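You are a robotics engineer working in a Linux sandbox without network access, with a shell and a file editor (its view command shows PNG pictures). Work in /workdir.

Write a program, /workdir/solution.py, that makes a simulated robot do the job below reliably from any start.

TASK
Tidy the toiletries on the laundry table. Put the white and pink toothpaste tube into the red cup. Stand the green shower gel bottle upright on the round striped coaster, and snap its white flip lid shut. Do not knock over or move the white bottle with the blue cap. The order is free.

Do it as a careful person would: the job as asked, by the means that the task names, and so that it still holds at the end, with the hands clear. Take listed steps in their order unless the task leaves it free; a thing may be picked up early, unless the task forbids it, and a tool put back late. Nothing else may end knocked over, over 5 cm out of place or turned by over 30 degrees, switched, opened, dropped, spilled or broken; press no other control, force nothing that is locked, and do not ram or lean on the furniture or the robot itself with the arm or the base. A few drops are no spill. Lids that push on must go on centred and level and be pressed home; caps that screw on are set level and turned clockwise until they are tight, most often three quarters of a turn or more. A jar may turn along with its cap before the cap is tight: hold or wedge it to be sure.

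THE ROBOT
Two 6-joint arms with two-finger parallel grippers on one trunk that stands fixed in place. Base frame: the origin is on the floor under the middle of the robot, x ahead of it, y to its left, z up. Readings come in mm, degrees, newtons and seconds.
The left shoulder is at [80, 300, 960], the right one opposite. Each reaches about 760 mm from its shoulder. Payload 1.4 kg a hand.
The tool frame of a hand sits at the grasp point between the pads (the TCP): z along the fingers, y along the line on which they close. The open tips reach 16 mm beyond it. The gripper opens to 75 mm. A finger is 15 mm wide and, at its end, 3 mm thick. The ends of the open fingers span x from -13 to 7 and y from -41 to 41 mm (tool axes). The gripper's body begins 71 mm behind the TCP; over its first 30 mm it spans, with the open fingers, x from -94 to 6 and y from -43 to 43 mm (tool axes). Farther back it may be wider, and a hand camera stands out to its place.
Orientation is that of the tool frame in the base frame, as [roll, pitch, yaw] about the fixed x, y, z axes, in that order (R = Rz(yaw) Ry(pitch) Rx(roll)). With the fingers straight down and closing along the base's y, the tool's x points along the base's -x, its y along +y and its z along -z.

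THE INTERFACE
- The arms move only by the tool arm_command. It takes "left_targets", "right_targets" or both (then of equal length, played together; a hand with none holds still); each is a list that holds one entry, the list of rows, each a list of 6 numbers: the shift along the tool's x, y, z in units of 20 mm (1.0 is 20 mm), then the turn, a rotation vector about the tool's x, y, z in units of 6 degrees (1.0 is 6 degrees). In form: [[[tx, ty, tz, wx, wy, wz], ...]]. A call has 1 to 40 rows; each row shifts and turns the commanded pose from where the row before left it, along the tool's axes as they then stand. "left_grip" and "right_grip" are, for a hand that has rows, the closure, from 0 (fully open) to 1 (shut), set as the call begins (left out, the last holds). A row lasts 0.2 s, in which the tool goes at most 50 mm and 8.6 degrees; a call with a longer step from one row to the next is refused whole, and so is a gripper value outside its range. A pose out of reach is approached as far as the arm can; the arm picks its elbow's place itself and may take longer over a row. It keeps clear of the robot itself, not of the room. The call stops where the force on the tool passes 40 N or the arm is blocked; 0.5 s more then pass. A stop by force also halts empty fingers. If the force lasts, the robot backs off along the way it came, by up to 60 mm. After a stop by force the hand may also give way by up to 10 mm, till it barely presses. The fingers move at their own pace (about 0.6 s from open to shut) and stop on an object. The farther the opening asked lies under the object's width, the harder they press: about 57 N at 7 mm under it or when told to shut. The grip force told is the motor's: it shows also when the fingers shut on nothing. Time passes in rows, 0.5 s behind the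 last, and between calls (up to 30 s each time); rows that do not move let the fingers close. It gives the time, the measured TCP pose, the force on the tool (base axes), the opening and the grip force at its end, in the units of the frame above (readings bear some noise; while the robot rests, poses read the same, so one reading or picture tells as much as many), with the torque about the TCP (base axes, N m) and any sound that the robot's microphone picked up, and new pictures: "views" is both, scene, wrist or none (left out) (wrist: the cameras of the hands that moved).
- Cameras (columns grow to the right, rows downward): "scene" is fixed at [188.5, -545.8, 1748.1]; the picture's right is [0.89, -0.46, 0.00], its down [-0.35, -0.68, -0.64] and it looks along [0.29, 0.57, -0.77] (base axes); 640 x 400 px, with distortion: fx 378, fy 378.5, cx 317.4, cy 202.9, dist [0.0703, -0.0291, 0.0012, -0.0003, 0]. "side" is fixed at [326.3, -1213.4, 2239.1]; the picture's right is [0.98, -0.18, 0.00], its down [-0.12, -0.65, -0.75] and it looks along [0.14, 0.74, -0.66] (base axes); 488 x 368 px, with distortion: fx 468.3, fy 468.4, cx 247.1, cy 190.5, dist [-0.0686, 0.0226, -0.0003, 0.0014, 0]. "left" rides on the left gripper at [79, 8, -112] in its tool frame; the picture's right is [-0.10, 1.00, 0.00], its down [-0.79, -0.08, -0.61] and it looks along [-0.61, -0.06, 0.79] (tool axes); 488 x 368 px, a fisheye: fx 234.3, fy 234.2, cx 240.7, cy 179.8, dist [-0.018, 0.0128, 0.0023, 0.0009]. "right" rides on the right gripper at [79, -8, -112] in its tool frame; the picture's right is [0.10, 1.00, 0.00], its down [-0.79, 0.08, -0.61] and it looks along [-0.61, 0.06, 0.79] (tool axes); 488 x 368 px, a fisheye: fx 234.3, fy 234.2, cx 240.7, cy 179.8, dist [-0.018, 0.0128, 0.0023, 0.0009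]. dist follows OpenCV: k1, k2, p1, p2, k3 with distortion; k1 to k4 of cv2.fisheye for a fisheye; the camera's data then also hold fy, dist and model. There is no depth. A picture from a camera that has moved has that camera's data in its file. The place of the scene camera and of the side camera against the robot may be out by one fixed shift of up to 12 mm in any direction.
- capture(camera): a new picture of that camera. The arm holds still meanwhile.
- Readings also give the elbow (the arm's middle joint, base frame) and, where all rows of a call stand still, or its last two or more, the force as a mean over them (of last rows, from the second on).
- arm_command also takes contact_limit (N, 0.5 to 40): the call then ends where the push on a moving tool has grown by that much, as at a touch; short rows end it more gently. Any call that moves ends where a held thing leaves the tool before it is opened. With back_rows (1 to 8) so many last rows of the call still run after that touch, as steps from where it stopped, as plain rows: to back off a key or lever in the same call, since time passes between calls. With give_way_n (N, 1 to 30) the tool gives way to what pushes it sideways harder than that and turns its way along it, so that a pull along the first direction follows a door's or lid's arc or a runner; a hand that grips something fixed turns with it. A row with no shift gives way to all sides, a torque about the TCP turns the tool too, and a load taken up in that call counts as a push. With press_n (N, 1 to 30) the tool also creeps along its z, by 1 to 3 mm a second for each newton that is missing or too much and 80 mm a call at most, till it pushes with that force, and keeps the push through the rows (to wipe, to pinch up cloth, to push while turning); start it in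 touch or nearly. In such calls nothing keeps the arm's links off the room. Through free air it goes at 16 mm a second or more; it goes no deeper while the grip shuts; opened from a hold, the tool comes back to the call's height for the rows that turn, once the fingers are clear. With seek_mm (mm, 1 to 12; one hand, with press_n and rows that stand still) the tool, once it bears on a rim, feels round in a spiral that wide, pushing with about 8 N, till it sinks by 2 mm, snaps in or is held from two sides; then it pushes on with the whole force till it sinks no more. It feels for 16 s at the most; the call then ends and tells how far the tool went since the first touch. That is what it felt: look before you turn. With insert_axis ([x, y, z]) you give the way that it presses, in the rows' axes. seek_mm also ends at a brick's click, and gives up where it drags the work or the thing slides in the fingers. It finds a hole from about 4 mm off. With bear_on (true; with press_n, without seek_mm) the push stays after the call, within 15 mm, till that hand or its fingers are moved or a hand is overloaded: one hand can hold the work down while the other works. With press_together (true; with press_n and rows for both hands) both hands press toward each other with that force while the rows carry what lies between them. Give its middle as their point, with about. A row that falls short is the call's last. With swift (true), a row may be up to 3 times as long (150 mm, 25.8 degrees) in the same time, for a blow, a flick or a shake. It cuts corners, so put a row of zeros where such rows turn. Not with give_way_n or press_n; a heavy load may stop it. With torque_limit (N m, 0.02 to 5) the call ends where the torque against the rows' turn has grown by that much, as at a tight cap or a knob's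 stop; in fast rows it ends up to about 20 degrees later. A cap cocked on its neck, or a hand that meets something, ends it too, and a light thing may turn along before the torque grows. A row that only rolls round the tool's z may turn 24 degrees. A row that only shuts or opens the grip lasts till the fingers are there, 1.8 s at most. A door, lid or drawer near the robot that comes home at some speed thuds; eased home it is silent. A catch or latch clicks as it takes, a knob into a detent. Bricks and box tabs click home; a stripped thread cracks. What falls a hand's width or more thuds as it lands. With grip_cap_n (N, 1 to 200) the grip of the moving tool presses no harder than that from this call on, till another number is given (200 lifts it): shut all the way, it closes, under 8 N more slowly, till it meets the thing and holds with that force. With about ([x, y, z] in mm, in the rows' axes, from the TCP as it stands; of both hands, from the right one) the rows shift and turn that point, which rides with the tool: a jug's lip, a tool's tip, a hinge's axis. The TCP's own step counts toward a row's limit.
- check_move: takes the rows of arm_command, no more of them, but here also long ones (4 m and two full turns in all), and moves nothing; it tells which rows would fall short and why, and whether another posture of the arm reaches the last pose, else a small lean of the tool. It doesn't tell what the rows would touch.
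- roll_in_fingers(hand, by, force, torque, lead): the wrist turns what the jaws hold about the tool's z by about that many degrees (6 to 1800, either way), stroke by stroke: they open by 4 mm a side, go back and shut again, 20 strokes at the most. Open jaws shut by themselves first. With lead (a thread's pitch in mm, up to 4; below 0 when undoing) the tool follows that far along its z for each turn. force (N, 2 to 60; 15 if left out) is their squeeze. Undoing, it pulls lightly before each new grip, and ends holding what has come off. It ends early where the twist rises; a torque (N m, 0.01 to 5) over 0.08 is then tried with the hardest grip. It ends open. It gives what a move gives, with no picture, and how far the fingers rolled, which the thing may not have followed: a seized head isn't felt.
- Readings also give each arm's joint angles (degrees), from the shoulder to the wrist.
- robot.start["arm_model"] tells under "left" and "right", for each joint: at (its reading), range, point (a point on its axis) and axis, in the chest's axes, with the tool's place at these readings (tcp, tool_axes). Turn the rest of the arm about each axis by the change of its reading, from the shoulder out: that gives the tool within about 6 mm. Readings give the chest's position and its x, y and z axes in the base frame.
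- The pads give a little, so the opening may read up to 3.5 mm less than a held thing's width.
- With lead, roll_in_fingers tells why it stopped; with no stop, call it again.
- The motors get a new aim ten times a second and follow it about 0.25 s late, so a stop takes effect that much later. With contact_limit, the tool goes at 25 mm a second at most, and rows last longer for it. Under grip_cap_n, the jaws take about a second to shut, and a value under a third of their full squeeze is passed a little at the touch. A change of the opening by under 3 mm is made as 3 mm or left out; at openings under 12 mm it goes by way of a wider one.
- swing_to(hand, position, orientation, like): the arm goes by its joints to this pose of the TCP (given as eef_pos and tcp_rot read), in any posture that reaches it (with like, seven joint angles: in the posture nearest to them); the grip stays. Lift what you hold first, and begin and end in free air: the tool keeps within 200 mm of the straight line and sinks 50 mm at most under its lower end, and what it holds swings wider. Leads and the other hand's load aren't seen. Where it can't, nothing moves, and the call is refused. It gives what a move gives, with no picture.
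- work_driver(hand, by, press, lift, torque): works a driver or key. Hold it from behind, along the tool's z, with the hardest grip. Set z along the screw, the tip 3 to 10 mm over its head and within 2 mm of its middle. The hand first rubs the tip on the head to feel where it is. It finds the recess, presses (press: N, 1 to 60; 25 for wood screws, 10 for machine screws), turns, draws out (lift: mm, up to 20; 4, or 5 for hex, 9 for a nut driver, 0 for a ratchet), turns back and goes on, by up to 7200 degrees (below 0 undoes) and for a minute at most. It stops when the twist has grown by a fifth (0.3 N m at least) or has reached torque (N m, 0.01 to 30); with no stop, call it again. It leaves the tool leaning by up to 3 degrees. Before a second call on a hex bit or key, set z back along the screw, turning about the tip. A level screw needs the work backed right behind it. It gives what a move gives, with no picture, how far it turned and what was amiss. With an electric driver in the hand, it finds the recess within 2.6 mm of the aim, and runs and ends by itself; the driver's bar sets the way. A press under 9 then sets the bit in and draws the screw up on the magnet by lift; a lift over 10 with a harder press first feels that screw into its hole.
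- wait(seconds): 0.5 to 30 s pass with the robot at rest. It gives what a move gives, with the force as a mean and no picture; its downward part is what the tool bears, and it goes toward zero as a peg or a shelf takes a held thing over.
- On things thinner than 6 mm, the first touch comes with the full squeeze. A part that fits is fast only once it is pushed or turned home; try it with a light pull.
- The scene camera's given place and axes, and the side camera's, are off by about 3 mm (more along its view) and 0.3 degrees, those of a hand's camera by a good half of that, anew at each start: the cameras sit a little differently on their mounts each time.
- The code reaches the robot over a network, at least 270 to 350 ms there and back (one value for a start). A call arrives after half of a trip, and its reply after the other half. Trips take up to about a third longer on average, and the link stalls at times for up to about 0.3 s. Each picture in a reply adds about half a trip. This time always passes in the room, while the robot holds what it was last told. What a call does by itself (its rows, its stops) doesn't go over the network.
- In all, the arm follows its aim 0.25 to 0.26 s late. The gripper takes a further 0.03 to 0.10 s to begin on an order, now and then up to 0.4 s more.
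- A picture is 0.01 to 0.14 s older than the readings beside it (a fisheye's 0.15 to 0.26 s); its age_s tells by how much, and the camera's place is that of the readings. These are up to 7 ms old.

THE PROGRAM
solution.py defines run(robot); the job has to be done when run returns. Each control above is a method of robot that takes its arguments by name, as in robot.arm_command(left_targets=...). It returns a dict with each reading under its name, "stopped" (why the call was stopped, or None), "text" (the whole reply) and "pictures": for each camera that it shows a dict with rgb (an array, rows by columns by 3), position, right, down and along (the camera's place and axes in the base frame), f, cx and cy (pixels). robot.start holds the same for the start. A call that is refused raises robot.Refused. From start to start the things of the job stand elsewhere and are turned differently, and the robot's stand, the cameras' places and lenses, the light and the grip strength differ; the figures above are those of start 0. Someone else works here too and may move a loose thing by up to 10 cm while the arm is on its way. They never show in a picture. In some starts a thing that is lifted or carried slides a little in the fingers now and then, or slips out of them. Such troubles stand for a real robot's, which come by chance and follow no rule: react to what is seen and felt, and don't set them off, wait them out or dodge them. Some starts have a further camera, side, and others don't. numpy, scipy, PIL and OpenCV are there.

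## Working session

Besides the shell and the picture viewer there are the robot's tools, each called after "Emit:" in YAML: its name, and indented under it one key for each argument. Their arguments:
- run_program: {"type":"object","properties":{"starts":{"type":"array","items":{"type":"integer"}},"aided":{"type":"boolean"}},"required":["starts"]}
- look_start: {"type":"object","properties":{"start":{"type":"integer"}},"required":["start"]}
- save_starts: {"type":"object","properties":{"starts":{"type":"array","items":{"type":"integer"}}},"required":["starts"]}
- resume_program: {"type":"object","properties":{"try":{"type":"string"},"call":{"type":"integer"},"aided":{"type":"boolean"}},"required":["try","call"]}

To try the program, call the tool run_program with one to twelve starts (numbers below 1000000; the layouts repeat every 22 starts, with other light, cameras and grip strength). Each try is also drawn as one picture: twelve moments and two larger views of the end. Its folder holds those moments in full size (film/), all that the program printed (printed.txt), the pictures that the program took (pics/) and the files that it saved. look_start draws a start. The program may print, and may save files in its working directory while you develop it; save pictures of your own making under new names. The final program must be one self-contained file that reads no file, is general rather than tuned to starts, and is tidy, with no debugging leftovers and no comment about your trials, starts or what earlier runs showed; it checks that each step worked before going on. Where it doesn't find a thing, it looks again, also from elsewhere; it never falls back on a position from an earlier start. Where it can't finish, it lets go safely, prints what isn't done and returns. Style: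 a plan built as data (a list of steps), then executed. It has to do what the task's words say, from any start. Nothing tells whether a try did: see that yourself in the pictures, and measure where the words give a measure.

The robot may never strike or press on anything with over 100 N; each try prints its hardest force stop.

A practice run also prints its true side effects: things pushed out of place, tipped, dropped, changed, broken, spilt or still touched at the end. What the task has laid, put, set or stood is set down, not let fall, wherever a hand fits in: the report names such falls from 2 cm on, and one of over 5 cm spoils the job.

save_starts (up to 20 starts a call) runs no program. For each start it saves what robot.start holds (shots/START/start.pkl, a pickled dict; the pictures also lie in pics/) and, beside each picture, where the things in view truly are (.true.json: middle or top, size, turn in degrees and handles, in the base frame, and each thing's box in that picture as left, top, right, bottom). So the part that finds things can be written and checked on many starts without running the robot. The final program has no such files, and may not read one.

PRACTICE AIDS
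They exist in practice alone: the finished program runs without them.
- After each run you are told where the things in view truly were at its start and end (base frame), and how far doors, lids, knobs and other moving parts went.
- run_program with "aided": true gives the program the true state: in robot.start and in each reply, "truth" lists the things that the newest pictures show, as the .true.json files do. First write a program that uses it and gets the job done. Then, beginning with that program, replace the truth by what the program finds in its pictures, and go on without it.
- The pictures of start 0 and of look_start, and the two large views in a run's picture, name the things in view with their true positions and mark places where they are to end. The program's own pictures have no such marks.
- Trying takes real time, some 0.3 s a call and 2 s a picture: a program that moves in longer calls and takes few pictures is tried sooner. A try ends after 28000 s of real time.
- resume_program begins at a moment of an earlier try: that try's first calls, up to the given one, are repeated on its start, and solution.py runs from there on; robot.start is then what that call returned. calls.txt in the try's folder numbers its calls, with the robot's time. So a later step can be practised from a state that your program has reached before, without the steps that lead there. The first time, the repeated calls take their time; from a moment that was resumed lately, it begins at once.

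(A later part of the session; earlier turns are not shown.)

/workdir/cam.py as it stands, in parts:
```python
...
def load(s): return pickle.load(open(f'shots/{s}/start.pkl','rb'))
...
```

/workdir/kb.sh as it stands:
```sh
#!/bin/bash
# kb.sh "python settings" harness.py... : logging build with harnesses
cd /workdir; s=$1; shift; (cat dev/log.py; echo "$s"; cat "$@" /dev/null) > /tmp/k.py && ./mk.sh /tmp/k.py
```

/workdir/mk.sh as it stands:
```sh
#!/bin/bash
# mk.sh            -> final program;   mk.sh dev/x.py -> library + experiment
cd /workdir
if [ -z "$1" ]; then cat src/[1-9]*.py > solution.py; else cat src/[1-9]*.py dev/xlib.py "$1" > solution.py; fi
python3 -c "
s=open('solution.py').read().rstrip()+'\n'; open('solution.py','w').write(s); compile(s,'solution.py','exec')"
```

Emit:
run_program:
  starts: [44,47,48]

```text
start 44: the program ran to its end; ended at 193 s after 128 calls; force stops 0; side effects: none; picture: runs/029_start44/film.png
truly, at the start (base frame, mm): toothpaste tube middle [511.0, -172.0, 982.0], turned -32.0 degrees; glazed cup middle [665.0, 116.0, 945.0], turned 91.0 degrees; shower gel bottle middle [479.0, 14.0, 988.0], turned 72.0 degrees; beaded coaster middle [568.0, 329.0, 904.0], turned 100.0 degrees; shower gel bottle flip lid middle [464.0, 19.0, 1097.0], turned to 70.0 degrees (shut 0.0, open 150.0); cream cleaner middle [938.0, 197.0, 1003.0], turned 153.0 degrees; laundry table right drawer middle [566.0, -373.0, 798.0], slid to 0.0 (shut 0.0, open 270.0); laundry table left drawer middle [566.0, 132.0, 798.0], slid to 0.0 (shut 0.0, open 270.0); spray bottle middle [500.0, -640.0, 1035.0], turned -90.0 degrees; spray bottle trigger middle [500.0, -603.0, 1125.0], turned to -0.0 degrees (shut 0.0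, open 20.0)
truly, at the end (base frame, mm): toothpaste tube middle [665.0, 117.0, 987.0], turned -26.0 degrees; glazed cup middle [665.0, 116.0, 945.0], turned 91.0 degrees; shower gel bottle middle [562.0, 333.0, 996.0], turned 76.0 degrees; beaded coaster middle [568.0, 329.0, 904.0], turned 100.0 degrees; shower gel bottle flip lid middle [563.0, 333.0, 1088.0], turned to -0.0 degrees (shut 0.0, open 150.0); cream cleaner middle [938.0, 197.0, 1003.0], turned 153.0 degrees; fuse box main breaker middle [364.0, 450.0, 1381.0], turned to 28.0 degrees (shut -28.0, open 28.0); fuse box lights breaker middle [390.0, 455.0, 1379.0], turned to 28.0 degrees (shut -28.0, open 28.0); fuse box sockets breaker middle [408.0, 455.0, 1379.0], turned to 28.0 degrees (shut -28.0, open 28.0); fuse box cover middle [480.0, 434.0, 1357.0], turned to -0.0 degrees (shut 0.0, open 100.0); spray bottle trigger middle [500.0, -603.0, 1125.0], turned to -0.0 degrees (shut 0.0, open 20.0); fuse box oven breaker middle [570.0, 455.0, 1379.0], turned to 28.0 degrees (shut -28.0, open 28.0); spray bottle middle [500.0, -640.0, 1035.0], turned -90.0 degrees
truly, parts that move: shower gel bottle flip lid turns from 0 (shut) to 150 (open) degrees: 70 at the start, -0 to 70 on the way, -0 at the end; laundry table right drawer slides from 0 (shut) to 270 (open) mm: 0 at the start, 0 to 0 on the way, 0 at the end; laundry table left drawer slides from 0 (shut) to 270 (open) mm: 0 at the start, 0 to 0 on the way, 0 at the end; spray bottle trigger turns from 0 (shut) to 20 (open) degrees: -0 at the start, -0 to -0 on the way, -0 at the end; fuse box cover turns from 0 (shut) to 100 (open) degrees: -0 at the start, -0 to -0 on the way, -0 at the end; fuse box main breaker turns from -28 (shut)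 to 28 (open) degrees: 28 at the start, 28 to 28 on the way, 28 at the end; fuse box lights breaker turns from -28 (shut) to 28 (open) degrees: 28 at the start, 28 to 28 on the way, 28 at the end; fuse box sockets breaker turns from -28 (shut) to 28 (open) degrees: 28 at the start, 28 to 28 on the way, 28 at the end
All done.

start 47: the program ran to its end; ended at 200 s after 128 calls; force stops 0; side effects: none; picture: runs/029_start47/film.png
truly, at the start (base frame, mm): toothpaste tube middle [663.0, -235.0, 982.0], turned 101.0 degrees; glazed cup middle [619.0, -54.0, 945.0], turned -95.0 degrees; shower gel bottle middle [501.0, 92.0, 988.0], turned 121.0 degrees; beaded coaster middle [584.0, 270.0, 904.0], turned 179.0 degrees; shower gel bottle flip lid middle [487.0, 84.0, 1097.0], turned to 70.0 degrees (shut 0.0, open 150.0); cream cleaner middle [757.0, 251.0, 1003.0], turned 174.0 degrees; laundry table right drawer middle [616.0, -323.0, 798.0], slid to 0.0 (shut 0.0, open 270.0); laundry table left drawer middle [616.0, 182.0, 798.0], slid to 0.0 (shut 0.0, open 270.0); spray bottle middle [550.0, -590.0, 1035.0], turned -90.0 degrees; spray bottle trigger middle [550.0, -553.0, 1125.0], turned to -0.0 degrees (shut 0.0, open 20.0); cream cleaner flip lid middle [757.0, 251.0, 1110.0], turned to -0.0 degrees (shut 0.0, open 150.0)
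truly, at the end (base frame, mm): toothpaste tube middle [616.0, -53.0, 987.0], turned 164.0 degrees; glazed cup middle [619.0, -54.0, 945.0], turned -95.0 degrees; shower gel bottle middle [584.0, 271.0, 996.0], turned 126.0 degrees; beaded coaster middle [584.0, 270.0, 904.0], turned 179.0 degrees; shower gel bottle flip lid middle [585.0, 272.0, 1088.0], turned to -0.0 degrees (shut 0.0, open 150.0); cream cleaner middle [757.0, 251.0, 1003.0], turned 174.0 degrees; fuse box main breaker middle [414.0, 500.0, 1381.0], turned to 28.0 degrees (shut -28.0, open 28.0); fuse box lights breaker middle [440.0, 505.0, 1379.0], turned to 28.0 degrees (shut -28.0, open 28.0); fuse box sockets breaker middle [458.0, 505.0, 1379.0], turned to 28.0 degrees (shut -28.0, open 28.0); spray bottle trigger middle [550.0, -553.0, 1125.0], turned to -0.0 degrees (shut 0.0, open 20.0); fuse box cover middle [530.0, 484.0, 1357.0], turned to -0.0 degrees (shut 0.0, open 100.0); spray bottle middle [550.0, -590.0, 1035.0], turned -90.0 degrees
truly, parts that move: shower gel bottle flip lid turns from 0 (shut) to 150 (open) degrees: 70 at the start, -0 to 70 on the way, -0 at the end; laundry table right drawer slides from 0 (shut) to 270 (open) mm: 0 at the start, 0 to 0 on the way, 0 at the end; laundry table left drawer slides from 0 (shut) to 270 (open) mm: 0 at the start, 0 to 0 on the way, 0 at the end; spray bottle trigger turns from 0 (shut) to 20 (open) degrees: -0 at the start, -0 to -0 on the way, -0 at the end; cream cleaner flip lid turns from 0 (shut) to 150 (open) degrees: -0 at the start, -0 to -0 on the way, -0 at the end; fuse box lights breaker turns from -28 (shut) to 28 (open) degrees: 28 at the start, 28 to 28 on the way, 28 at the end; fuse box sockets breaker turns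 from -28 (shut) to 28 (open) degrees: 28 at the start, 28 to 28 on the way, 28 at the end; fuse box cover turns from 0 (shut) to 100 (open) degrees: -0 at the start, -0 to -0 on the way, -0 at the end
All done.

start 48: the program ran to its end; ended at 213 s after 137 calls; force stops 1, the hardest at 40 N; side effects: none; picture: runs/029_start48/film.png
truly, at the start (base frame, mm): toothpaste tube middle [590.0, -199.0, 982.0], turned -153.0 degrees; glazed cup middle [740.0, 97.0, 945.0], turned 96.0 degrees; shower gel bottle middle [526.0, 185.0, 988.0], turned -93.0 degrees; beaded coaster middle [726.0, 223.0, 904.0], turned 94.0 degrees; shower gel bottle flip lid middle [542.0, 184.0, 1097.0], turned to 70.0 degrees (shut 0.0, open 150.0); cream cleaner middle [913.0, 312.0, 1003.0], turned -23.0 degrees; spray bottle middle [600.0, -440.0, 1035.0], turned -90.0 degrees; laundry table left drawer middle [666.0, 332.0, 798.0], slid to 0.0 (shut 0.0, open 270.0); laundry table right drawer middle [666.0, -173.0, 798.0], slid to 0.0 (shut 0.0, open 270.0); spray bottle trigger middle [600.0, -403.0, 1125.0], turned to -0.0 degrees (shut 0.0, open 20.0)
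truly, at the end (base frame, mm): toothpaste tube middle [746.0, 105.0, 988.0], turned -154.0 degrees; glazed cup middle [741.0, 98.0, 945.0], turned 96.0 degrees; shower gel bottle middle [728.0, 223.0, 996.0], turned -120.0 degrees; beaded coaster middle [726.0, 223.0, 904.0], turned 94.0 degrees; shower gel bottle flip lid middle [728.0, 223.0, 1088.0], turned to -0.0 degrees (shut 0.0, open 150.0); cream cleaner middle [913.0, 312.0, 1003.0], turned -23.0 degrees; spray bottle trigger middle [600.0, -403.0, 1125.0], turned to -0.0 degrees (shut 0.0, open 20.0); spray bottle middle [600.0, -440.0, 1035.0], turned -90.0 degrees
truly, parts that move: shower gel bottle flip lid turns from 0 (shut) to 150 (open) degrees: 70 at the start, -0 to 70 on the way, -0 at the end; laundry table left drawer slides from 0 (shut) to 270 (open) mm: 0 at the start, 0 to 0 on the way, 0 at the end; laundry table right drawer slides from 0 (shut) to 270 (open) mm: 0 at the start, 0 to 0 on the way, 0 at the end; spray bottle trigger turns from 0 (shut) to 20 (open) degrees: -0 at the start, -0 to -0 on the way, -0 at the end; cream cleaner flip lid turns from 0 (shut) to 150 (open) degrees: -0 at the start, -0 to -0 on the way, -0 at the end; iron heat dial turns from 0 (shut) to 270 (open) degrees: 0 at the start, 0 to 0 on the way, 0 at the end
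All done.
```

View /workdir/runs/029_start48/film.png

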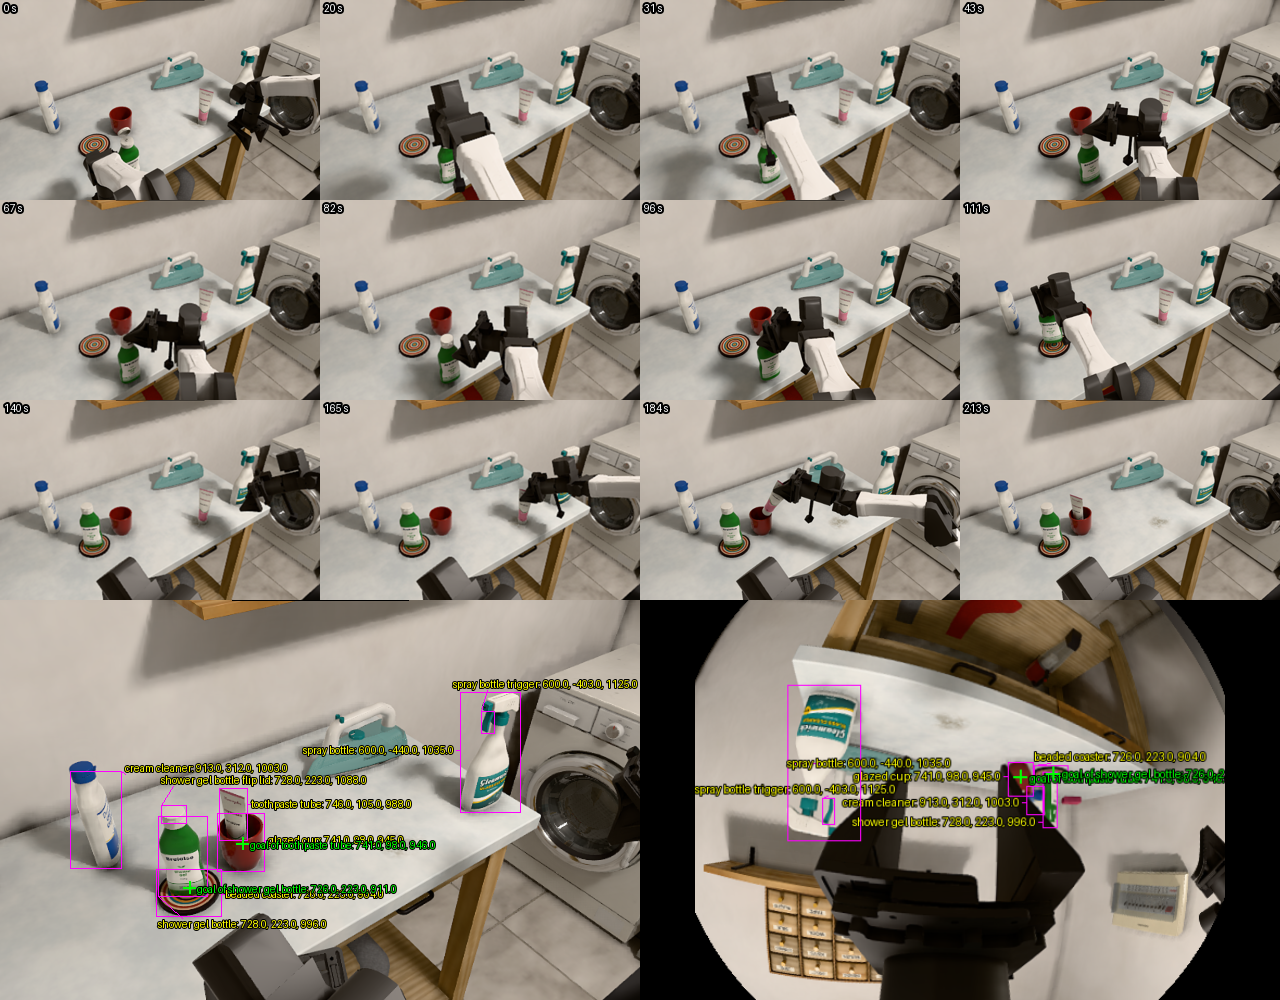

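```bash
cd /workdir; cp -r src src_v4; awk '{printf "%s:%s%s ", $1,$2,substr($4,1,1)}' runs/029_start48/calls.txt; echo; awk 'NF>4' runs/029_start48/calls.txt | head
```

```text
1:0.3c 2:0.8c 3:7.6a 4:11.2a 5:11.6c 6:12.1c 7:12.7c 8:13.3c 9:19.7a 10:20.1c 11:20.6c 12:21.1c 13:24.3a 14:24.7c 15:25.1c 16:25.7c 17:28.2a 18:29.6a 19:30.8a 20:34.5a 21:36.1a 22:36.5c 23:37.1c 24:37.6c 25:43.0a 26:43.4c 27:43.9c 28:44.4c 29:46.9a 30:48.1a 31:49.8a 32:51.1a 33:52.8a 34:54.4a 35:56.1a 36:57.8a 37:59.5a 38:61.1a 39:62.9a 40:64.5a 41:66.0a 42:67.4a 43:69.0a 44:69.4c 45:69.9c 46:70.4c 47:74.2a 48:75.3s 49:75.6c 50:76.1c 51:76.6c 52:79.1a 53:80.3a 54:81.6a 55:83.5a 56:85.3a 57:86.6a 58:87.9a 59:89.1a 60:92.0a 61:94.1a 62:95.5a 63:95.9c 64:96.4c 65:96.9c 66:101.2a 67:102.7a 68:103.0c 69:103.5c 70:104.0c 71:109.3a 72:110.8a 73:111.2c 74:111.6c 75:112.2c 76:116.3a 77:117.5a 78:118.8a 79:120.3a 80:121.5a 81:122.8a 82:124.7a 83:125.9a 84:128.2a 85:130.7a 86:131.0c 87:131.6c 88:132.0c 89:137.7a 90:140.3a 91:140.6c 92:141.2c 93:141.7c 94:145.0a 95:145.3c 96:145.8c 97:146.4c 98:148.9a 99:150.2a 100:151.6a 101:153.5a 102:154.8a 103:156.6a 104:157.9a 105:159.1a 106:165.0a 107:167.1a 108:168.5a 109:168.9c 110:169.4c 111:169.9c 112:175.3a 113:176.7a 114:177.2c 115:177.7c 116:178.3c 117:182.3a 118:183.8a 119:184.1c 120:184.7c 121:185.2c 122:188.7a 123:190.0a 124:193.3a 125:194.6a 126:196.5a 127:197.7a 128:200.2a 129:202.6a 130:202.9c 131:203.5c 132:204.0c 133:210.6a 134:211.0c 135:211.5c 136:212.0c 137:212.5c 
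```

```bash
cd /workdir && python3 - <<'E'
import pickle,glob,numpy as np
np.set_printoptions(precision=0,suppress=True,linewidth=200)
for f in sorted(glob.glob('runs/*/plays.pkl')):
    try: P=pickle.load(open(f,'rb'))
    except Exception as e: continue
    r=[p for p in P if p.get('lift',0)<-2]
    if r: print(f[5:16],' '.join('%d:%s|%.0f|'%(-p['lift'],np.array(p['F']),np.linalg.norm(p['F'])) for p in r[-5:]),[p['st'] for p in r if p['st']])
E
```

```text
019_start11 3:[0. 0. 3.]|3| 5:[ 2. -0.  7.]|7| 8:[-2.  0.  7.]|7| 10:[-1.  1. 10.]|10| []
019_start13 5:[-1.  0.  6.]|6| 8:[-0.  0.  8.]|8| 10:[-1. -0. 11.]|11| 13:[ 0.  1. 13.]|13| 15:[ 1.  0. 14.]|14| []
019_start14 8:[-0.  2.  7.]|7| 10:[ 3. -1. 11.]|11| 13:[-3.  2. 12.]|12| 15:[-1.  2. 14.]|14| 18:[ 0.  0. 18.]|18| []
019_start15 3:[-2.  0.  4.]|5| 5:[0. 1. 6.]|6| 8:[-2.  1.  7.]|8| 10:[-3.  0. 10.]|10| []
019_start16 5:[1. 1. 6.]|6| 8:[-2. -1.  8.]|8| 10:[-3. -1. 10.]|10| 13:[-2. -0. 12.]|12| 15:[-2. -0. 13.]|14| []
019_start18 3:[ 5. -1.  6.]|7| 5:[-1. -1.  6.]|6| 8:[ 2. -1.  8.]|9| 10:[ 2. -1. 10.]|11| []
019_start19 13:[-0.  3. 11.]|11| 15:[ 1.  3. 14.]|14| 18:[ 0.  3. 17.]|17| 20:[ 0.  2. 19.]|19| 23:[ 1.  2. 21.]|21| []
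019_start20 5:[ 0. -0.  8.]|8| 8:[-1. -1. 10.]|10| 10:[ 0.  0. 11.]|11| 13:[ 1.  0. 13.]|13| 15:[ 0. -0. 15.]|15| []
020_start13 5:[-1.  0.  6.]|7| 8:[ 1. -1.  9.]|9| 10:[ 0.  1. 11.]|11| 13:[ 0. -0. 14.]|14| 15:[ 1. -1. 15.]|15| []
020_start15 3:[-0.  1.  5.]|5| 5:[2. 1. 7.]|7| 8:[-2.  1.  8.]|8| 10:[-3.  1.  9.]|10| []
020_start20 8:[ 1. -0.  9.]|9| 10:[ 0. -0. 11.]|11| 13:[-0.  1. 13.]|13| 15:[-1.  0. 15.]|15| 18:[ 2. -1. 17.]|17| []
020_start7/ 3:[-1.  1.  4.]|4| 5:[ 3. -0.  7.]|8| 8:[-2. -0.  6.]|7| 10:[-2.  1. 10.]|10| []
024_start2/ 3:[ 6. -1.  5.]|7| []
024_start21 3:[-0. -2.  5.]|6| 5:[ 1. -0.  8.]|8| 8:[ 1. -1. 10.]|10| 10:[-0.  1. 11.]|11| []
```

```bash
cd /workdir && cat > dev/noside.py <<'E'

# ---- development: hide the side camera in some starts
import os
_run2=run
def run(robot):
    if os.getcwd().split('start')[-1] in map(str,NOSIDE):
        start=dict(robot.start); start['pictures']={k:v for k,v in start['pictures'].items() if k!='side'}
        class R:
            def __getattr__(s,n): return getattr(robot,n)
        r=R(); r.start=start; print('no side camera'); _run2(r)
    else: _run2(robot)
    raise SystemError('end of experiment')
E
./kb.sh "NOSIDE=(53,61,56)" dev/noside.py
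```

```text
(no output)
```

Emit:
run_program:
  starts: [48,50,52,53,56,61]
  aided: true

```text
start 48: the program crashed; ended at 296 s after 186 calls; force stops 0; side effects: none; picture: runs/030_start48/film.png
truly, at the start (base frame, mm): toothpaste tube middle [590.0, -199.0, 982.0], turned -153.0 degrees; glazed cup middle [740.0, 97.0, 945.0], turned 96.0 degrees; shower gel bottle middle [526.0, 185.0, 988.0], turned -93.0 degrees; beaded coaster middle [726.0, 223.0, 904.0], turned 94.0 degrees; shower gel bottle flip lid middle [542.0, 184.0, 1097.0], turned to 70.0 degrees (shut 0.0, open 150.0); cream cleaner middle [913.0, 312.0, 1003.0], turned -23.0 degrees; spray bottle middle [600.0, -440.0, 1035.0], turned -90.0 degrees; laundry table left drawer middle [666.0, 332.0, 798.0], slid to 0.0 (shut 0.0, open 270.0); laundry table right drawer middle [666.0, -173.0, 798.0], slid to 0.0 (shut 0.0, open 270.0); spray bottle trigger middle [600.0, -403.0, 1125.0], turned to -0.0 degrees (shut 0.0, open 20.0)
truly, at the end (base frame, mm): toothpaste tube middle [732.0, 89.0, 989.0], turned -149.0 degrees; glazed cup middle [739.0, 97.0, 945.0], turned 98.0 degrees; shower gel bottle middle [724.0, 223.0, 996.0], turned -97.0 degrees; beaded coaster middle [726.0, 223.0, 904.0], turned 94.0 degrees; shower gel bottle flip lid middle [723.0, 223.0, 1088.0], turned to -0.0 degrees (shut 0.0, open 150.0); cream cleaner middle [913.0, 312.0, 1003.0], turned -23.0 degrees; spray bottle trigger middle [600.0, -403.0, 1125.0], turned to -0.0 degrees (shut 0.0, open 20.0); spray bottle middle [600.0, -440.0, 1035.0], turned -90.0 degrees
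truly, parts that move: shower gel bottle flip lid turns from 0 (shut) to 150 (open) degrees: 70 at the start, -0 to 70 on the way, -0 at the end; laundry table left drawer slides from 0 (shut) to 270 (open) mm: 0 at the start, 0 to 0 on the way, 0 at the end; laundry table right drawer slides from 0 (shut) to 270 (open) mm: 0 at the start, 0 to 0 on the way, 0 at the end; spray bottle trigger turns from 0 (shut) to 20 (open) degrees: -0 at the start, -0 to -0 on the way, -0 at the end; cream cleaner flip lid turns from 0 (shut) to 150 (open) degrees: -0 at the start, -0 to -0 on the way, -0 at the end; iron heat dial turns from 0 (shut) to 270 (open) degrees: 0 at the start, 0 to 0 on the way, 0 at the end
while carrying the bottle: the left arm stopped: stopped in row 6 (left hand): the held thing left the tool; the commanded pose is now the measured one
stand the gel bottle on the coaster: the bottle has slipped out of the fingers
All done.
Traceback (most recent call last):
  File "solution.py", line 1683, in run
    raise SystemError('end of experiment')
SystemError: end of experiment

start 50: the program crashed; ended at 209 s after 135 calls; force stops 0; side effects: none; picture: runs/030_start50/film.png
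truly, at the start (base frame, mm): toothpaste tube middle [535.0, -263.0, 982.0], turned -77.0 degrees; glazed cup middle [689.0, -247.0, 945.0], turned 2.0 degrees; shower gel bottle middle [554.0, -3.0, 988.0], turned 119.0 degrees; beaded coaster middle [754.0, 161.0, 904.0], turned -171.0 degrees; shower gel bottle flip lid middle [540.0, -11.0, 1097.0], turned to 70.0 degrees (shut 0.0, open 150.0); cream cleaner middle [942.0, 77.0, 1003.0], turned 4.0 degrees; laundry table right drawer middle [566.0, -373.0, 798.0], slid to 0.0 (shut 0.0, open 270.0); laundry table left drawer middle [566.0, 132.0, 798.0], slid to 0.0 (shut 0.0, open 270.0); spray bottle middle [500.0, -640.0, 1035.0], turned -90.0 degrees; spray bottle trigger middle [500.0, -603.0, 1125.0], turned to -0.0 degrees (shut 0.0, open 20.0)
truly, at the end (base frame, mm): toothpaste tube middle [693.0, -246.0, 987.0], turned -25.0 degrees; glazed cup middle [689.0, -247.0, 945.0], turned 2.0 degrees; shower gel bottle middle [754.0, 162.0, 996.0], turned 129.0 degrees; beaded coaster middle [754.0, 161.0, 904.0], turned -171.0 degrees; shower gel bottle flip lid middle [754.0, 163.0, 1088.0], turned to -0.0 degrees (shut 0.0, open 150.0); cream cleaner middle [942.0, 77.0, 1003.0], turned 4.0 degrees; fuse box main breaker middle [364.0, 450.0, 1381.0], turned to 28.0 degrees (shut -28.0, open 28.0); fuse box lights breaker middle [390.0, 455.0, 1379.0], turned to 28.0 degrees (shut -28.0, open 28.0); fuse box sockets breaker middle [408.0, 455.0, 1379.0], turned to 28.0 degrees (shut -28.0, open 28.0); fuse box cover middle [480.0, 434.0, 1357.0], turned to -0.0 degrees (shut 0.0, open 100.0); spray bottle trigger middle [500.0, -603.0, 1125.0], turned to -0.0 degrees (shut 0.0, open 20.0); fuse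 box oven breaker middle [570.0, 455.0, 1379.0], turned to 28.0 degrees (shut -28.0, open 28.0); spray bottle middle [500.0, -640.0, 1035.0], turned -90.0 degrees
truly, parts that move: shower gel bottle flip lid turns from 0 (shut) to 150 (open) degrees: 70 at the start, -0 to 70 on the way, -0 at the end; laundry table right drawer slides from 0 (shut) to 270 (open) mm: 0 at the start, 0 to 0 on the way, 0 at the end; laundry table left drawer slides from 0 (shut) to 270 (open) mm: 0 at the start, 0 to 0 on the way, 0 at the end; spray bottle trigger turns from 0 (shut) to 20 (open) degrees: -0 at the start, -0 to -0 on the way, -0 at the end; fuse box main breaker turns from -28 (shut) to 28 (open) degrees: 28 at the start, 28 to 28 on the way, 28 at the end; fuse box cover turns from 0 (shut) to 100 (open) degrees: -0 at the start, -0 to -0 on the way, -0 at the end; fuse box lights breaker turns from -28 (shut) to 28 (open) degrees: 28 at the start, 28 to 28 on the way, 28 at the end; fuse box sockets breaker turns from -28 (shut) to 28 (open) degrees: 28 at the start, 28 to 28 on the way, 28 at the end
All done.
Traceback (most recent call last):
  File "solution.py", line 1683, in run
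    raise SystemError('end of experiment')
SystemError: end of experiment

start 52: the program crashed; ended at 249 s after 165 calls; force stops 0; side effects: none; picture: runs/030_start52/film.png
truly, at the start (base frame, mm): toothpaste tube middle [678.0, -21.0, 982.0], turned -162.0 degrees; glazed cup middle [681.0, 76.0, 945.0], turned 8.0 degrees; shower gel bottle middle [542.0, 308.0, 988.0], turned 85.0 degrees; beaded coaster middle [664.0, 255.0, 904.0], turned -117.0 degrees; shower gel bottle flip lid middle [526.0, 309.0, 1097.0], turned to 70.0 degrees (shut 0.0, open 150.0); cream cleaner middle [915.0, 176.0, 1003.0], turned -47.0 degrees; laundry table right drawer middle [566.0, -323.0, 798.0], slid to 0.0 (shut 0.0, open 270.0); laundry table left drawer middle [566.0, 182.0, 798.0], slid to 0.0 (shut 0.0, open 270.0); spray bottle middle [500.0, -590.0, 1035.0], turned -90.0 degrees; spray bottle trigger middle [500.0, -553.0, 1125.0], turned to -0.0 degrees (shut 0.0, open 20.0)
truly, at the end (base frame, mm): toothpaste tube middle [678.0, 76.0, 987.0], turned 169.0 degrees; glazed cup middle [681.0, 76.0, 945.0], turned 8.0 degrees; shower gel bottle middle [664.0, 255.0, 996.0], turned 75.0 degrees; beaded coaster middle [664.0, 255.0, 904.0], turned -117.0 degrees; shower gel bottle flip lid middle [664.0, 255.0, 1088.0], turned to -0.0 degrees (shut 0.0, open 150.0); cream cleaner middle [915.0, 176.0, 1003.0], turned -47.0 degrees; fuse box main breaker middle [364.0, 500.0, 1381.0], turned to 28.0 degrees (shut -28.0, open 28.0); fuse box lights breaker middle [390.0, 505.0, 1379.0], turned to 28.0 degrees (shut -28.0, open 28.0); spray bottle trigger middle [500.0, -553.0, 1125.0], turned to -0.0 degrees (shut 0.0, open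 20.0); fuse box sockets breaker middle [408.0, 505.0, 1379.0], turned to 28.0 degrees (shut -28.0, open 28.0); fuse box cover middle [480.0, 484.0, 1357.0], turned to -0.0 degrees (shut 0.0, open 100.0); spray bottle middle [500.0, -590.0, 1035.0], turned -90.0 degrees; fuse box oven breaker middle [570.0, 505.0, 1379.0], turned to 28.0 degrees (shut -28.0, open 28.0)
truly, parts that move: shower gel bottle flip lid turns from 0 (shut) to 150 (open) degrees: 70 at the start, -0 to 70 on the way, -0 at the end; laundry table right drawer slides from 0 (shut) to 270 (open) mm: 0 at the start, 0 to 0 on the way, 0 at the end; laundry table left drawer slides from 0 (shut) to 270 (open) mm: 0 at the start, 0 to 0 on the way, 0 at the end; spray bottle trigger turns from 0 (shut) to 20 (open) degrees: -0 at the start, -0 to -0 on the way, -0 at the end; fuse box main breaker turns from -28 (shut) to 28 (open) degrees: 28 at the start, 28 to 28 on the way, 28 at the end; fuse box cover turns from 0 (shut) to 100 (open) degrees: -0 at the start, -0 to -0 on the way, -0 at the end; fuse box lights breaker turns from -28 (shut) to 28 (open) degrees: 28 at the start, 28 to 28 on the way, 28 at the end; fuse box sockets breaker turns from -28 (shut) to 28 (open) degrees: 28 at the start, 28 to 28 on the way, 28 at the end
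while carrying the bottle: the left arm stopped: stopped in row 5 (left hand): the held thing left the tool; the commanded pose is now the measured one
stand the gel bottle on the coaster: the bottle has slipped out of the fingers
All done.
Traceback (most recent call last):
  File "solution.py", line 1683, in run
    raise SystemError('end of experiment')
SystemError: end of experiment

start 53: the program crashed; ended at 223 s after 137 calls; force stops 0; side effects: none; picture: runs/030_start53/film.png
truly, at the start (base frame, mm): toothpaste tube middle [513.0, -236.0, 982.0], turned 136.0 degrees; glazed cup middle [793.0, -156.0, 945.0], turned 177.0 degrees; shower gel bottle middle [488.0, 210.0, 988.0], turned 77.0 degrees; beaded coaster middle [645.0, 143.0, 904.0], turned -134.0 degrees; shower gel bottle flip lid middle [472.0, 214.0, 1097.0], turned to 70.0 degrees (shut 0.0, open 150.0); cream cleaner middle [912.0, 156.0, 1003.0], turned 28.0 degrees; laundry table right drawer middle [566.0, -423.0, 798.0], slid to 0.0 (shut 0.0, open 270.0); laundry table left drawer middle [566.0, 82.0, 798.0], slid to 0.0 (shut 0.0, open 270.0)
truly, at the end (base frame, mm): toothpaste tube middle [801.0, -156.0, 987.0], turned -169.0 degrees; glazed cup middle [793.0, -156.0, 945.0], turned 177.0 degrees; shower gel bottle middle [643.0, 144.0, 996.0], turned 56.0 degrees; beaded coaster middle [645.0, 143.0, 904.0], turned -134.0 degrees; shower gel bottle flip lid middle [644.0, 143.0, 1088.0], turned to -0.0 degrees (shut 0.0, open 150.0); cream cleaner middle [912.0, 156.0, 1003.0], turned 28.0 degrees; fuse box main breaker middle [364.0, 400.0, 1381.0], turned to 28.0 degrees (shut -28.0, open 28.0); fuse box lights breaker middle [390.0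, 405.0, 1379.0], turned to 28.0 degrees (shut -28.0, open 28.0); fuse box sockets breaker middle [408.0, 405.0, 1379.0], turned to 28.0 degrees (shut -28.0, open 28.0); fuse box cover middle [480.0, 384.0, 1357.0], turned to -0.0 degrees (shut 0.0, open 100.0); fuse box oven breaker middle [570.0, 405.0, 1379.0], turned to 28.0 degrees (shut -28.0, open 28.0); spray bottle trigger middle [500.0, -653.0, 1125.0], turned to -0.0 degrees (shut 0.0, open 20.0)
truly, parts that move: shower gel bottle flip lid turns from 0 (shut) to 150 (open) degrees: 70 at the start, -0 to 70 on the way, -0 at the end; laundry table right drawer slides from 0 (shut) to 270 (open) mm: 0 at the start, 0 to 0 on the way, 0 at the end; laundry table left drawer slides from 0 (shut) to 270 (open) mm: 0 at the start, 0 to 0 on the way, 0 at the end; fuse box main breaker turns from -28 (shut) to 28 (open) degrees: 28 at the start, 28 to 28 on the way, 28 at the end; fuse box cover turns from 0 (shut) to 100 (open) degrees: -0 at the start, -0 to -0 on the way, -0 at the end; spray bottle trigger turns from 0 (shut) to 20 (open) degrees: -0 at the start, -0 to -0 on the way, -0 at the end; fuse box lights breaker turns from -28 (shut) to 28 (open) degrees: 28 at the start, 28 to 28 on the way, 28 at the end; fuse box sockets breaker turns from -28 (shut) to 28 (open) degrees: 28 at the start, 28 to 28 on the way, 28 at the end
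no side camera
All done.
Traceback (most recent call last):
  File "solution.py", line 1683, in run
    raise SystemError('end of experiment')
SystemError: end of experiment

start 56: the program crashed; ended at 181 s after 108 calls; force stops 0; side effects: none; picture: runs/030_start56/film.png
truly, at the start (base frame, mm): toothpaste tube middle [621.0, -162.0, 982.0], turned 56.0 degrees; glazed cup middle [716.0, 7.0, 945.0], turned 178.0 degrees; shower gel bottle middle [551.0, 79.0, 988.0], turned -114.0 degrees; beaded coaster middle [677.0, 191.0, 904.0], turned -55.0 degrees; shower gel bottle flip lid middle [566.0, 72.0, 1097.0], turned to 70.0 degrees (shut 0.0, open 150.0); cream cleaner middle [860.0, 108.0, 1003.0], turned -2.0 degrees; spray bottle trigger middle [400.0, -603.0, 1125.0], turned to -0.0 degrees (shut 0.0, open 20.0); spray bottle middle [400.0, -640.0, 1035.0], turned -90.0 degrees; laundry table left drawer middle [466.0, 132.0, 798.0], slid to 0.0 (shut 0.0, open 270.0); laundry table right drawer middle [466.0, -373.0, 798.0], slid to 0.0 (shut 0.0, open 270.0); fuse box cover middle [380.0, 434.0, 1357.0], turned to -0.0 degrees (shut 0.0, open 100.0); fuse box main breaker middle [264.0, 450.0, 1381.0], turned to 28.0 degrees (shut -28.0, open 28.0)
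truly, at the end (base frame, mm): toothpaste tube middle [724.0, 11.0, 987.0], turned 24.0 degrees; glazed cup middle [716.0, 7.0, 945.0], turned 178.0 degrees; shower gel bottle middle [681.0, 189.0, 996.0], turned -124.0 degrees; beaded coaster middle [677.0, 191.0, 904.0], turned -55.0 degrees; shower gel bottle flip lid middle [680.0, 189.0, 1088.0], turned to -0.0 degrees (shut 0.0, open 150.0); cream cleaner middle [860.0, 108.0, 1003.0], turned -2.0 degrees; fuse box cover middle [380.0, 434.0, 1357.0], turned to -0.0 degrees (shut 0.0, open 100.0); fuse box main breaker middle [264.0, 450.0, 1381.0], turned to 28.0 degrees (shut -28.0, open 28.0); fuse box sockets breaker middle [308.0, 455.0, 1379.0], turned to 28.0 degrees (shut -28.0, open 28.0); spray bottle trigger middle [400.0, -603.0, 1125.0], turned to -0.0 degrees (shut 0.0, open 20.0); fuse box oven breaker middle [470.0, 455.0, 1379.0], turned to 28.0 degrees (shut -28.0, open 28.0); spray bottle middle [400.0, -640.0, 1035.0], turned -90.0 degrees; laundry table right drawer middle [466.0, -373.0, 798.0], slid to 0.0 (shut 0.0, open 270.0); laundry table left drawer middle [466.0, 132.0, 798.0], slid to 0.0 (shut 0.0, open 270.0)
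truly, parts that move: shower gel bottle flip lid turns from 0 (shut) to 150 (open) degrees: 70 at the start, -0 to 70 on the way, -0 at the end; spray bottle trigger turns from 0 (shut) to 20 (open) degrees: -0 at the start, -0 to -0 on the way, -0 at the end; laundry table left drawer slides from 0 (shut) to 270 (open) mm: 0 at the start, 0 to 0 on the way, 0 at the end; laundry table right drawer slides from 0 (shut) to 270 (open) mm: 0 at the start, 0 to 0 on the way, 0 at the end; fuse box cover turns from 0 (shut) to 100 (open) degrees: -0 at the start, -0 to -0 on the way, -0 at the end; fuse box main breaker turns from -28 (shut) to 28 (open) degrees: 28 at the start, 28 to 28 on the way, 28 at the end; fuse box oven breaker turns from -28 (shut) to 28 (open) degrees: 28 at the start, 28 to 28 on the way, 28 at the end; fuse box sockets breaker turns from -28 (shut) to 28 (open) degrees: 28 at the start, 28 to 28 on the way, 28 at the end
no side camera
All done.
Traceback (most recent call last):
  File "solution.py", line 1683, in run
    raise SystemError('end of experiment')
SystemError: end of experiment

start 61: the program crashed; ended at 167 s after 107 calls; force stops 0; side effects: none; picture: runs/030_start61/film.png
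truly, at the start (base frame, mm): toothpaste tube middle [539.0, -380.0, 982.0], turned 33.0 degrees; glazed cup middle [604.0, -117.0, 945.0], turned -63.0 degrees; shower gel bottle middle [490.0, -37.0, 988.0], turned 122.0 degrees; beaded coaster middle [525.0, 214.0, 904.0], turned 179.0 degrees; shower gel bottle flip lid middle [476.0, -46.0, 1097.0], turned to 70.0 degrees (shut 0.0, open 150.0); cream cleaner middle [755.0, 161.0, 1003.0], turned -16.0 degrees; spray bottle middle [500.0, -640.0, 1035.0], turned -90.0 degrees; spray bottle trigger middle [500.0, -603.0, 1125.0], turned to -0.0 degrees (shut 0.0, open 20.0); laundry table left drawer middle [566.0, 132.0, 798.0], slid to 0.0 (shut 0.0, open 270.0); laundry table right drawer middle [566.0, -373.0, 798.0], slid to 0.0 (shut 0.0, open 270.0)
truly, at the end (base frame, mm): toothpaste tube middle [607.0, -114.0, 987.0], turned 26.0 degrees; glazed cup middle [604.0, -117.0, 945.0], turned -63.0 degrees; shower gel bottle middle [526.0, 217.0, 996.0], turned 158.0 degrees; beaded coaster middle [525.0, 214.0, 904.0], turned 179.0 degrees; shower gel bottle flip lid middle [526.0, 217.0, 1088.0], turned to -0.0 degrees (shut 0.0, open 150.0); cream cleaner middle [755.0, 161.0, 1003.0], turned -16.0 degrees; fuse box main breaker middle [364.0, 450.0, 1381.0], turned to 28.0 degrees (shut -28.0, open 28.0); fuse box lights breaker middle [390.0, 455.0, 1379.0], turned to 28.0 degrees (shut -28.0, open 28.0); fuse box sockets breaker middle [408.0, 455.0, 1379.0], turned to 28.0 degrees (shut -28.0, open 28.0); fuse box cover middle [480.0, 434.0, 1357.0], turned to -0.0 degrees (shut 0.0, open 100.0); spray bottle trigger middle [500.0, -603.0, 1125.0], turned to -0.0 degrees (shut 0.0, open 20.0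); spray bottle middle [500.0, -640.0, 1035.0], turned -90.0 degrees
truly, parts that move: shower gel bottle flip lid turns from 0 (shut) to 150 (open) degrees: 70 at the start, -0 to 70 on the way, -0 at the end; spray bottle trigger turns from 0 (shut) to 20 (open) degrees: -0 at the start, -0 to -0 on the way, -0 at the end; laundry table left drawer slides from 0 (shut) to 270 (open) mm: 0 at the start, 0 to 0 on the way, 0 at the end; laundry table right drawer slides from 0 (shut) to 270 (open) mm: 0 at the start, 0 to 0 on the way, 0 at the end; fuse box cover turns from 0 (shut) to 100 (open) degrees: -0 at the start, -0 to -0 on the way, -0 at the end; fuse box main breaker turns from -28 (shut) to 28 (open) degrees: 28 at the start, 28 to 28 on the way, 28 at the end; fuse box lights breaker turns from -28 (shut) to 28 (open) degrees: 28 at the start, 28 to 28 on the way, 28 at the end; fuse box sockets breaker turns from -28 (shut) to 28 (open) degrees: 28 at the start, 28 to 28 on the way, 28 at the end
no side camera
All done.
Traceback (most recent call last):
  File "solution.py", line 1683, in run
    raise SystemError('end of experiment')
SystemError: end of experiment
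```

```bash
cd /workdir; cut -c1-230 runs/030_start48/log.txt | grep -v "settle n1" | sed -n '14,75p'
```

```text
   l#30 t48 press_lid n1 [ 516  185 1106] e [-1. -0.  4.] 0.3 lift 0 Fz 1.7 op 0.0 39.8  
   l#34 t54 press_lid n1 [ 517  184 1097] e [ 0. -1.  2.] 0.3 lift 0 Fz 1.4 op 0.0 39.6  
   l#35 t55 press_lid n1 [ 516  184 1096] e [-1. -1.  1.] 0.4 lift -3 Fz 5.0 op 0.0 39.6  B[526, 185, 988] y-93 tilt 0 T[590, -199, 982] y-153 tilt 0 lid 5.0 
   l#36 t57 press_lid n1 [ 518  184 1095] e [ 1. -1.  0.] 0.1 lift -6 Fz 7.7 op 0.0 39.5  B[526, 185, 988] y-93 tilt 0 T[590, -199, 982] y-153 tilt 0 lid 4.6 
   l#37 t59 press_lid n1 [ 517  184 1094] e [-0. -1. -1.] 0.4 lift -8 Fz 8.9 op 0.0 39.0  B[526, 185, 988] y-94 tilt 0 T[590, -199, 982] y-153 tilt 0 lid 4.5 
   l#38 t60 press_lid n1 [ 518  184 1093] e [ 1. -1. -2.] 0.4 lift -10 Fz 10.4 op 0.0 39.4  B[526, 185, 988] y-94 tilt 0 T[590, -199, 982] y-153 tilt 0 lid 4.1 
   l#39 t62 press_lid n1 [ 517  183 1092] e [-1. -2. -2.] 1.2 lift -13 Fz 13.4 op 0.0 39.1  B[525, 185, 988] y-94 tilt 0 T[590, -199, 982] y-153 tilt 0 lid 4.1 
   l#40 t64 press_lid n1 [ 518  184 1090] e [ 1. -1. -4.] 1.0 lift -16 Fz 14.6 op 0.0 38.6  B[526, 185, 988] y-94 tilt 0 T[590, -199, 982] y-153 tilt 0 lid 3.6 
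   l#41 t65 press_lid n1 [ 518  183 1089] e [ 1. -2. -5.] 1.9 lift -18 Fz 18.0 op 0.0 38.8  B[526, 185, 988] y-94 tilt 0 T[590, -199, 982] y-153 tilt 0 lid 3.5 
   l#42 t67 press_lid n1 [ 518  183 1086] e [ 1. -2. -8.] 2.4 lift -20 Fz 19.2 op 0.0 39.2  B[526, 185, 988] y-94 tilt 0 T[590, -199, 982] y-153 tilt 0 lid -0.0 heard: click
   l#43 t70 press_lid n1 [ 517  184 1093] e [-1. -1. -1.] 0.4 lift 0 Fz -1.4 op 0.0 38.9  
   l#44 t72 press_lid n1 [ 516  185 1115] e [-1. -0. -4.] 0.2 lift 0 Fz -2.8 op 0.0 39.6  
LOOK6 #47 l 0.8s | cup 3 1 -0 | cle 3 -0 -0 | bot 4 0 -1 l0/0 | coa 4 0 1 | tub 4 1 0 l0/0 | lid 0/-0.0
   l#48 t77 travel n5 [ 482  159 1072] e [ 1.  1. -1.] 0.2 lift 0 Fz 0.1 op 75.0 0.0  
LOOK7 #51 l 0.8s | cup 3 1 -0 | cle 2 -0 -0 | bot 3 1 -1 l0/0 | coa 3 0 1 | tub 4 1 0 l0/0 | lid 0/-0.0
   l#52 t82 grasp n1 [ 513  178 1063] e [-2.  0.  1.] 0.4 lift 0 Fz 0.1 op 75.0 0.1  
   l#53 t83 grasp n1 [ 534  191 1056] e [-2.  2. -0.] 0.5 lift 0 Fz -0.7 op 75.0 0.0  
   l#56 t89 take_up n1 [ 540  188 1091] e [ 2. -1.  8.] 1.4 lift 3 Fz -0.3 op 36.9 46.4  B[530, 186, 988] y-90 tilt 0 lid 0.0 
LOOK8 #60 l 6.0s | cup 3 0 -0 | cle 2 -0 -0 | bot 3 1 -0 l0/0 | coa 3 1 1 | tub 4 1 0 l0/0 | lid 0/0.0
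   l#61 t100 travel n1 [ 542  185 1095] e [ 4. -2. -3.] 0.7 lift 3 Fz -0.2 op 36.9 46.7  B[532, 183, 991] y-93 tilt 1 lid 0.0 
LOOK9 #65 l 2.5s | cup 3 1 -0 | cle 2 -0 -0 | bot 4 1 0 l1/1 | coa 3 1 1 | tub 4 1 0 l0/0 | lid 0/0.0
   l#67 t108 set_down n1 [ 540  185 1099] e [ 0. -1.  1.] 0.2 lift 3 Fz -1.3 op 36.9 46.8  B[531, 184, 996] y-93 tilt 0 lid 0.0 
   l#68 t110 set_down n1 [ 540  185 1089] e [ 0. -1.  1.] 0.3 lift 0 Fz 4.2 op 36.9 46.0  B[530, 184, 988] y-93 tilt 0 lid -0.0 
   l#69 t111 let_go n0 [ 540  184 1089] e [0. 0. 0.] 0.0 lift 0 Fz -0.8 op 36.9 46.6  B[530, 184, 988] y-93 tilt 0 lid -0.0 
   l#71 t116 let_go n1 [ 486  153 1110] e [ 2. -2.  1.] 0.7 lift 0 Fz 0.5 op 74.9 0.1  
LOOK10 #74 l 0.8s | cup 2 1 -0 | cle 2 -0 -0 | bot 3 1 -0 l0/0 | coa 3 1 1 | tub 4 1 0 l0/0 | lid 0/-0.0
   l#75 t120 travel n2 [ 482  168 1073] e [ 1.  1. -0.] 0.5 lift 0 Fz 1.7 op 74.9 0.0  
LOOK11 #78 l 0.9s | cup 2 1 -0 | cle 2 -0 -0 | bot 3 1 -0 l0/0 | coa 3 1 1 | tub 4 1 0 l0/0 | lid 0/-0.0
   l#79 t124 grasp n1 [ 516  182 1062] e [-1.  2. -1.] 0.6 lift 0 Fz -1.1 op 74.9 0.0  
   l#80 t126 grasp n1 [ 538  190 1056] e [-2.  2. -1.] 0.6 lift 0 Fz -0.9 op 74.9 0.0  
   l#85 t135 take_up n1 [ 542  187 1077] e [ 1. -1. -6.] 0.7 lift 3 Fz -5.3 op 36.7 45.3  B[530, 185, 1005] y-93 tilt 1 lid 0.0 
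LOOK12 #89 l 2.8s | cup 2 1 -0 | cle 2 -0 -0 | bot 3 1 0 l1/0 | coa 3 0 1 | tub 4 1 0 l0/0 | lid 0/0.0
   l#90 t143 travel n5 [ 633  204 1109] e [ 3.  1. 28.] 4.4 lift 0 Fz -0.8 op 10.6 0.1  B[577, 191, 988] y-97 tilt 1 lid -0.0 stopped in row 6 (left hand): the held thing left the tool; the commanded pose is now the measured one
   l#92 t146 recover n0 [ 633  204 1109] e [0. 0. 0.] 0.0 lift 0 Fz 0.7 op 0.0 37.7  
LOOK13 #95 l 5.6s | cup 2 1 -0 | cle 2 -0 -0 | bot 3 1 -1 l0/0 | coa 2 0 1 | tub 4 1 0 l0/0 | lid 0/-0.0
   l#96 t157 travel n13 [ 259  297 1130] e [-1. -3. -0.] 0.5 lift 0 Fz -1.3 op 0.0 37.9  
LOOK14 #100 lr 1.1s | cup 2 1 -0 | cle 2 -0 -0 | bot 4 1 -1 l0/0 | coa 3 0 1 | tub 4 1 0 l0/0 | lid 0/-0.0
   l#101 t164 travel n7 [ 427  238 1095] e [-0. -0.  1.] 0.2 lift 0 Fz 1.2 op 75.0 0.0  
LOOK15 #104 l 0.8s | cup 2 1 -0 | cle 2 -0 -0 | bot 4 1 -1 l0/0 | coa 3 0 1 | tub 4 1 0 l0/0 | lid 0/-0.0
   l#105 t168 travel n4 [ 523  202 1070] e [-2.  0. -3.] 0.7 lift 0 Fz 1.0 op 75.0 0.1  
LOOK16 #108 l 0.8s | cup 2 1 -0 | cle 2 -0 -0 | bot 4 1 -0 l0/0 | coa 3 0 1 | tub 4 1 -0 l0/0 | lid 0/-0.0
   l#112 t176 grasp n1 [ 562  196 1060] e [-2.  1. -2.] 0.2 lift 0 Fz -0.8 op 75.0 0.1  
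   l#114 t180 grasp n1 [ 585  191 1053] e [-2.  0. -3.] 0.4 lift 0 Fz -0.8 op 75.0 0.0  
   l#117 t186 take_up n1 [ 590  191 1075] e [ 2. -0. -7.] 0.8 lift 3 Fz -5.7 op 36.7 45.9  B[577, 191, 1004] y-98 tilt 1 lid 0.0 
LOOK17 #121 l 2.4s | cup 2 1 -0 | cle 2 -0 -0 | bot 3 1 -0 l1/1 | coa 3 1 1 | tub 4 1 -0 l0/0 | lid 0/0.0
   l#122 t194 travel n8 [ 736  220 1095] e [-1.  0.  5.] 0.8 lift 3 Fz -7.2 op 36.7 45.8  B[726, 221, 1026] y-96 tilt 1 lid 0.1 
LOOK18 #126 l 2.2s | cup 3 1 -0 | cle 2 -0 -0 | bot 3 1 -0 l1/1 | coa 3 1 1 | tub 4 1 -0 l0/0 | lid 0/0.0
   l#128 t202 set_down n1 [ 739  220 1066] e [ 3. -1. -7.] 0.7 lift 3 Fz -1.0 op 36.7 45.4  B[727, 222, 996] y-97 tilt 1 lid 0.0 
   l#132 t208 set_down n1 [ 737  220 1063] e [ 0. -0.  0.] 0.2 lift 0 Fz 3.5 op 36.7 45.4  B[724, 223, 996] y-97 tilt 1 lid -0.0 
   l#133 t209 let_go n0 [ 737  220 1064] e [0. 0. 0.] 0.0 lift 0 Fz 0.0 op 36.7 45.4  B[725, 223, 996] y-97 tilt 1 lid -0.0 
   l#135 t214 let_go n1 [ 675  233 1081] e [ 0.  2. -4.] 0.9 lift 0 Fz 1.5 op 74.7 0.1  
LOOK19 #138 l 0.8s | cup 3 1 -0 | cle 2 -0 -0 | bot 3 2 -1 l0/0 | coa 3 0 1 | tub 4 1 0 l0/0 | lid 0/-0.0
   l#139 t221 travel n16 [ 262  302 1130] e [2. 2. 0.] 0.3 lift 0 Fz -0.1 op 74.7 0.1  
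   r#140 t224 travel n7 [ 442 -257 1076] e [ 0. -3. -2.] 0.4 lift 0 Fz 1.7 op 75.0 0.0  
LOOK20 #143 r 1.3s | cup 3 1 -0 | cle 2 0 -0 | bot 2 1 -1 l0/0 | coa? 3 1 1 | tub 4 1 0 l0/0 | lid 0/-0.0
   r#144 t229 travel n4 [ 540 -228 1046] e [-2. -1. -2.] 0.3 lift 0 Fz -2.2 op 75.0 0.1  
LOOK21 #147 r 1.3s | cup 3 1 -0 | cle 2 1 -0 | bot 2 2 -1 l0/0 | coa? 3 1 1 | tub 4 2 -0 l0/0 | lid 0/-0.0
   r#149 t235 grasp n1 [ 572 -211 1031] e [-2. -2. -2.] 0.3 lift 0 Fz 0.3 op 75.0 0.2  
   r#151 t238 grasp n1 [ 592 -199 1022] e [-2. -1. -1.] 0.2 lift 0 Fz -0.3 op 75.0 0.0  
   r#154 t248 take_up n1 [ 598 -197 1046] e [ 1. -1. -6.] 0.7 lift 1 Fz -4.0 op 14.8 13.6  T[590, -199, 1000] y-153 tilt 1 lid -0.0 
LOOK22 #158 r 2.3s | cup 3 1 -0 | cle 2 1 -0 | bot 2 2 -1 l0/0 | coa? 3 1 1 | tub 4 2 -0 l1/1 | lid 0/-0.0
   r#159 t256 travel n10 [ 626  -14 1113] e [-2. -1. -2.] 0.2 lift 1 Fz -1.5 op 14.8 13.2  T[630, -10, 1068] y-150 tilt 17 lid -0.0 
```

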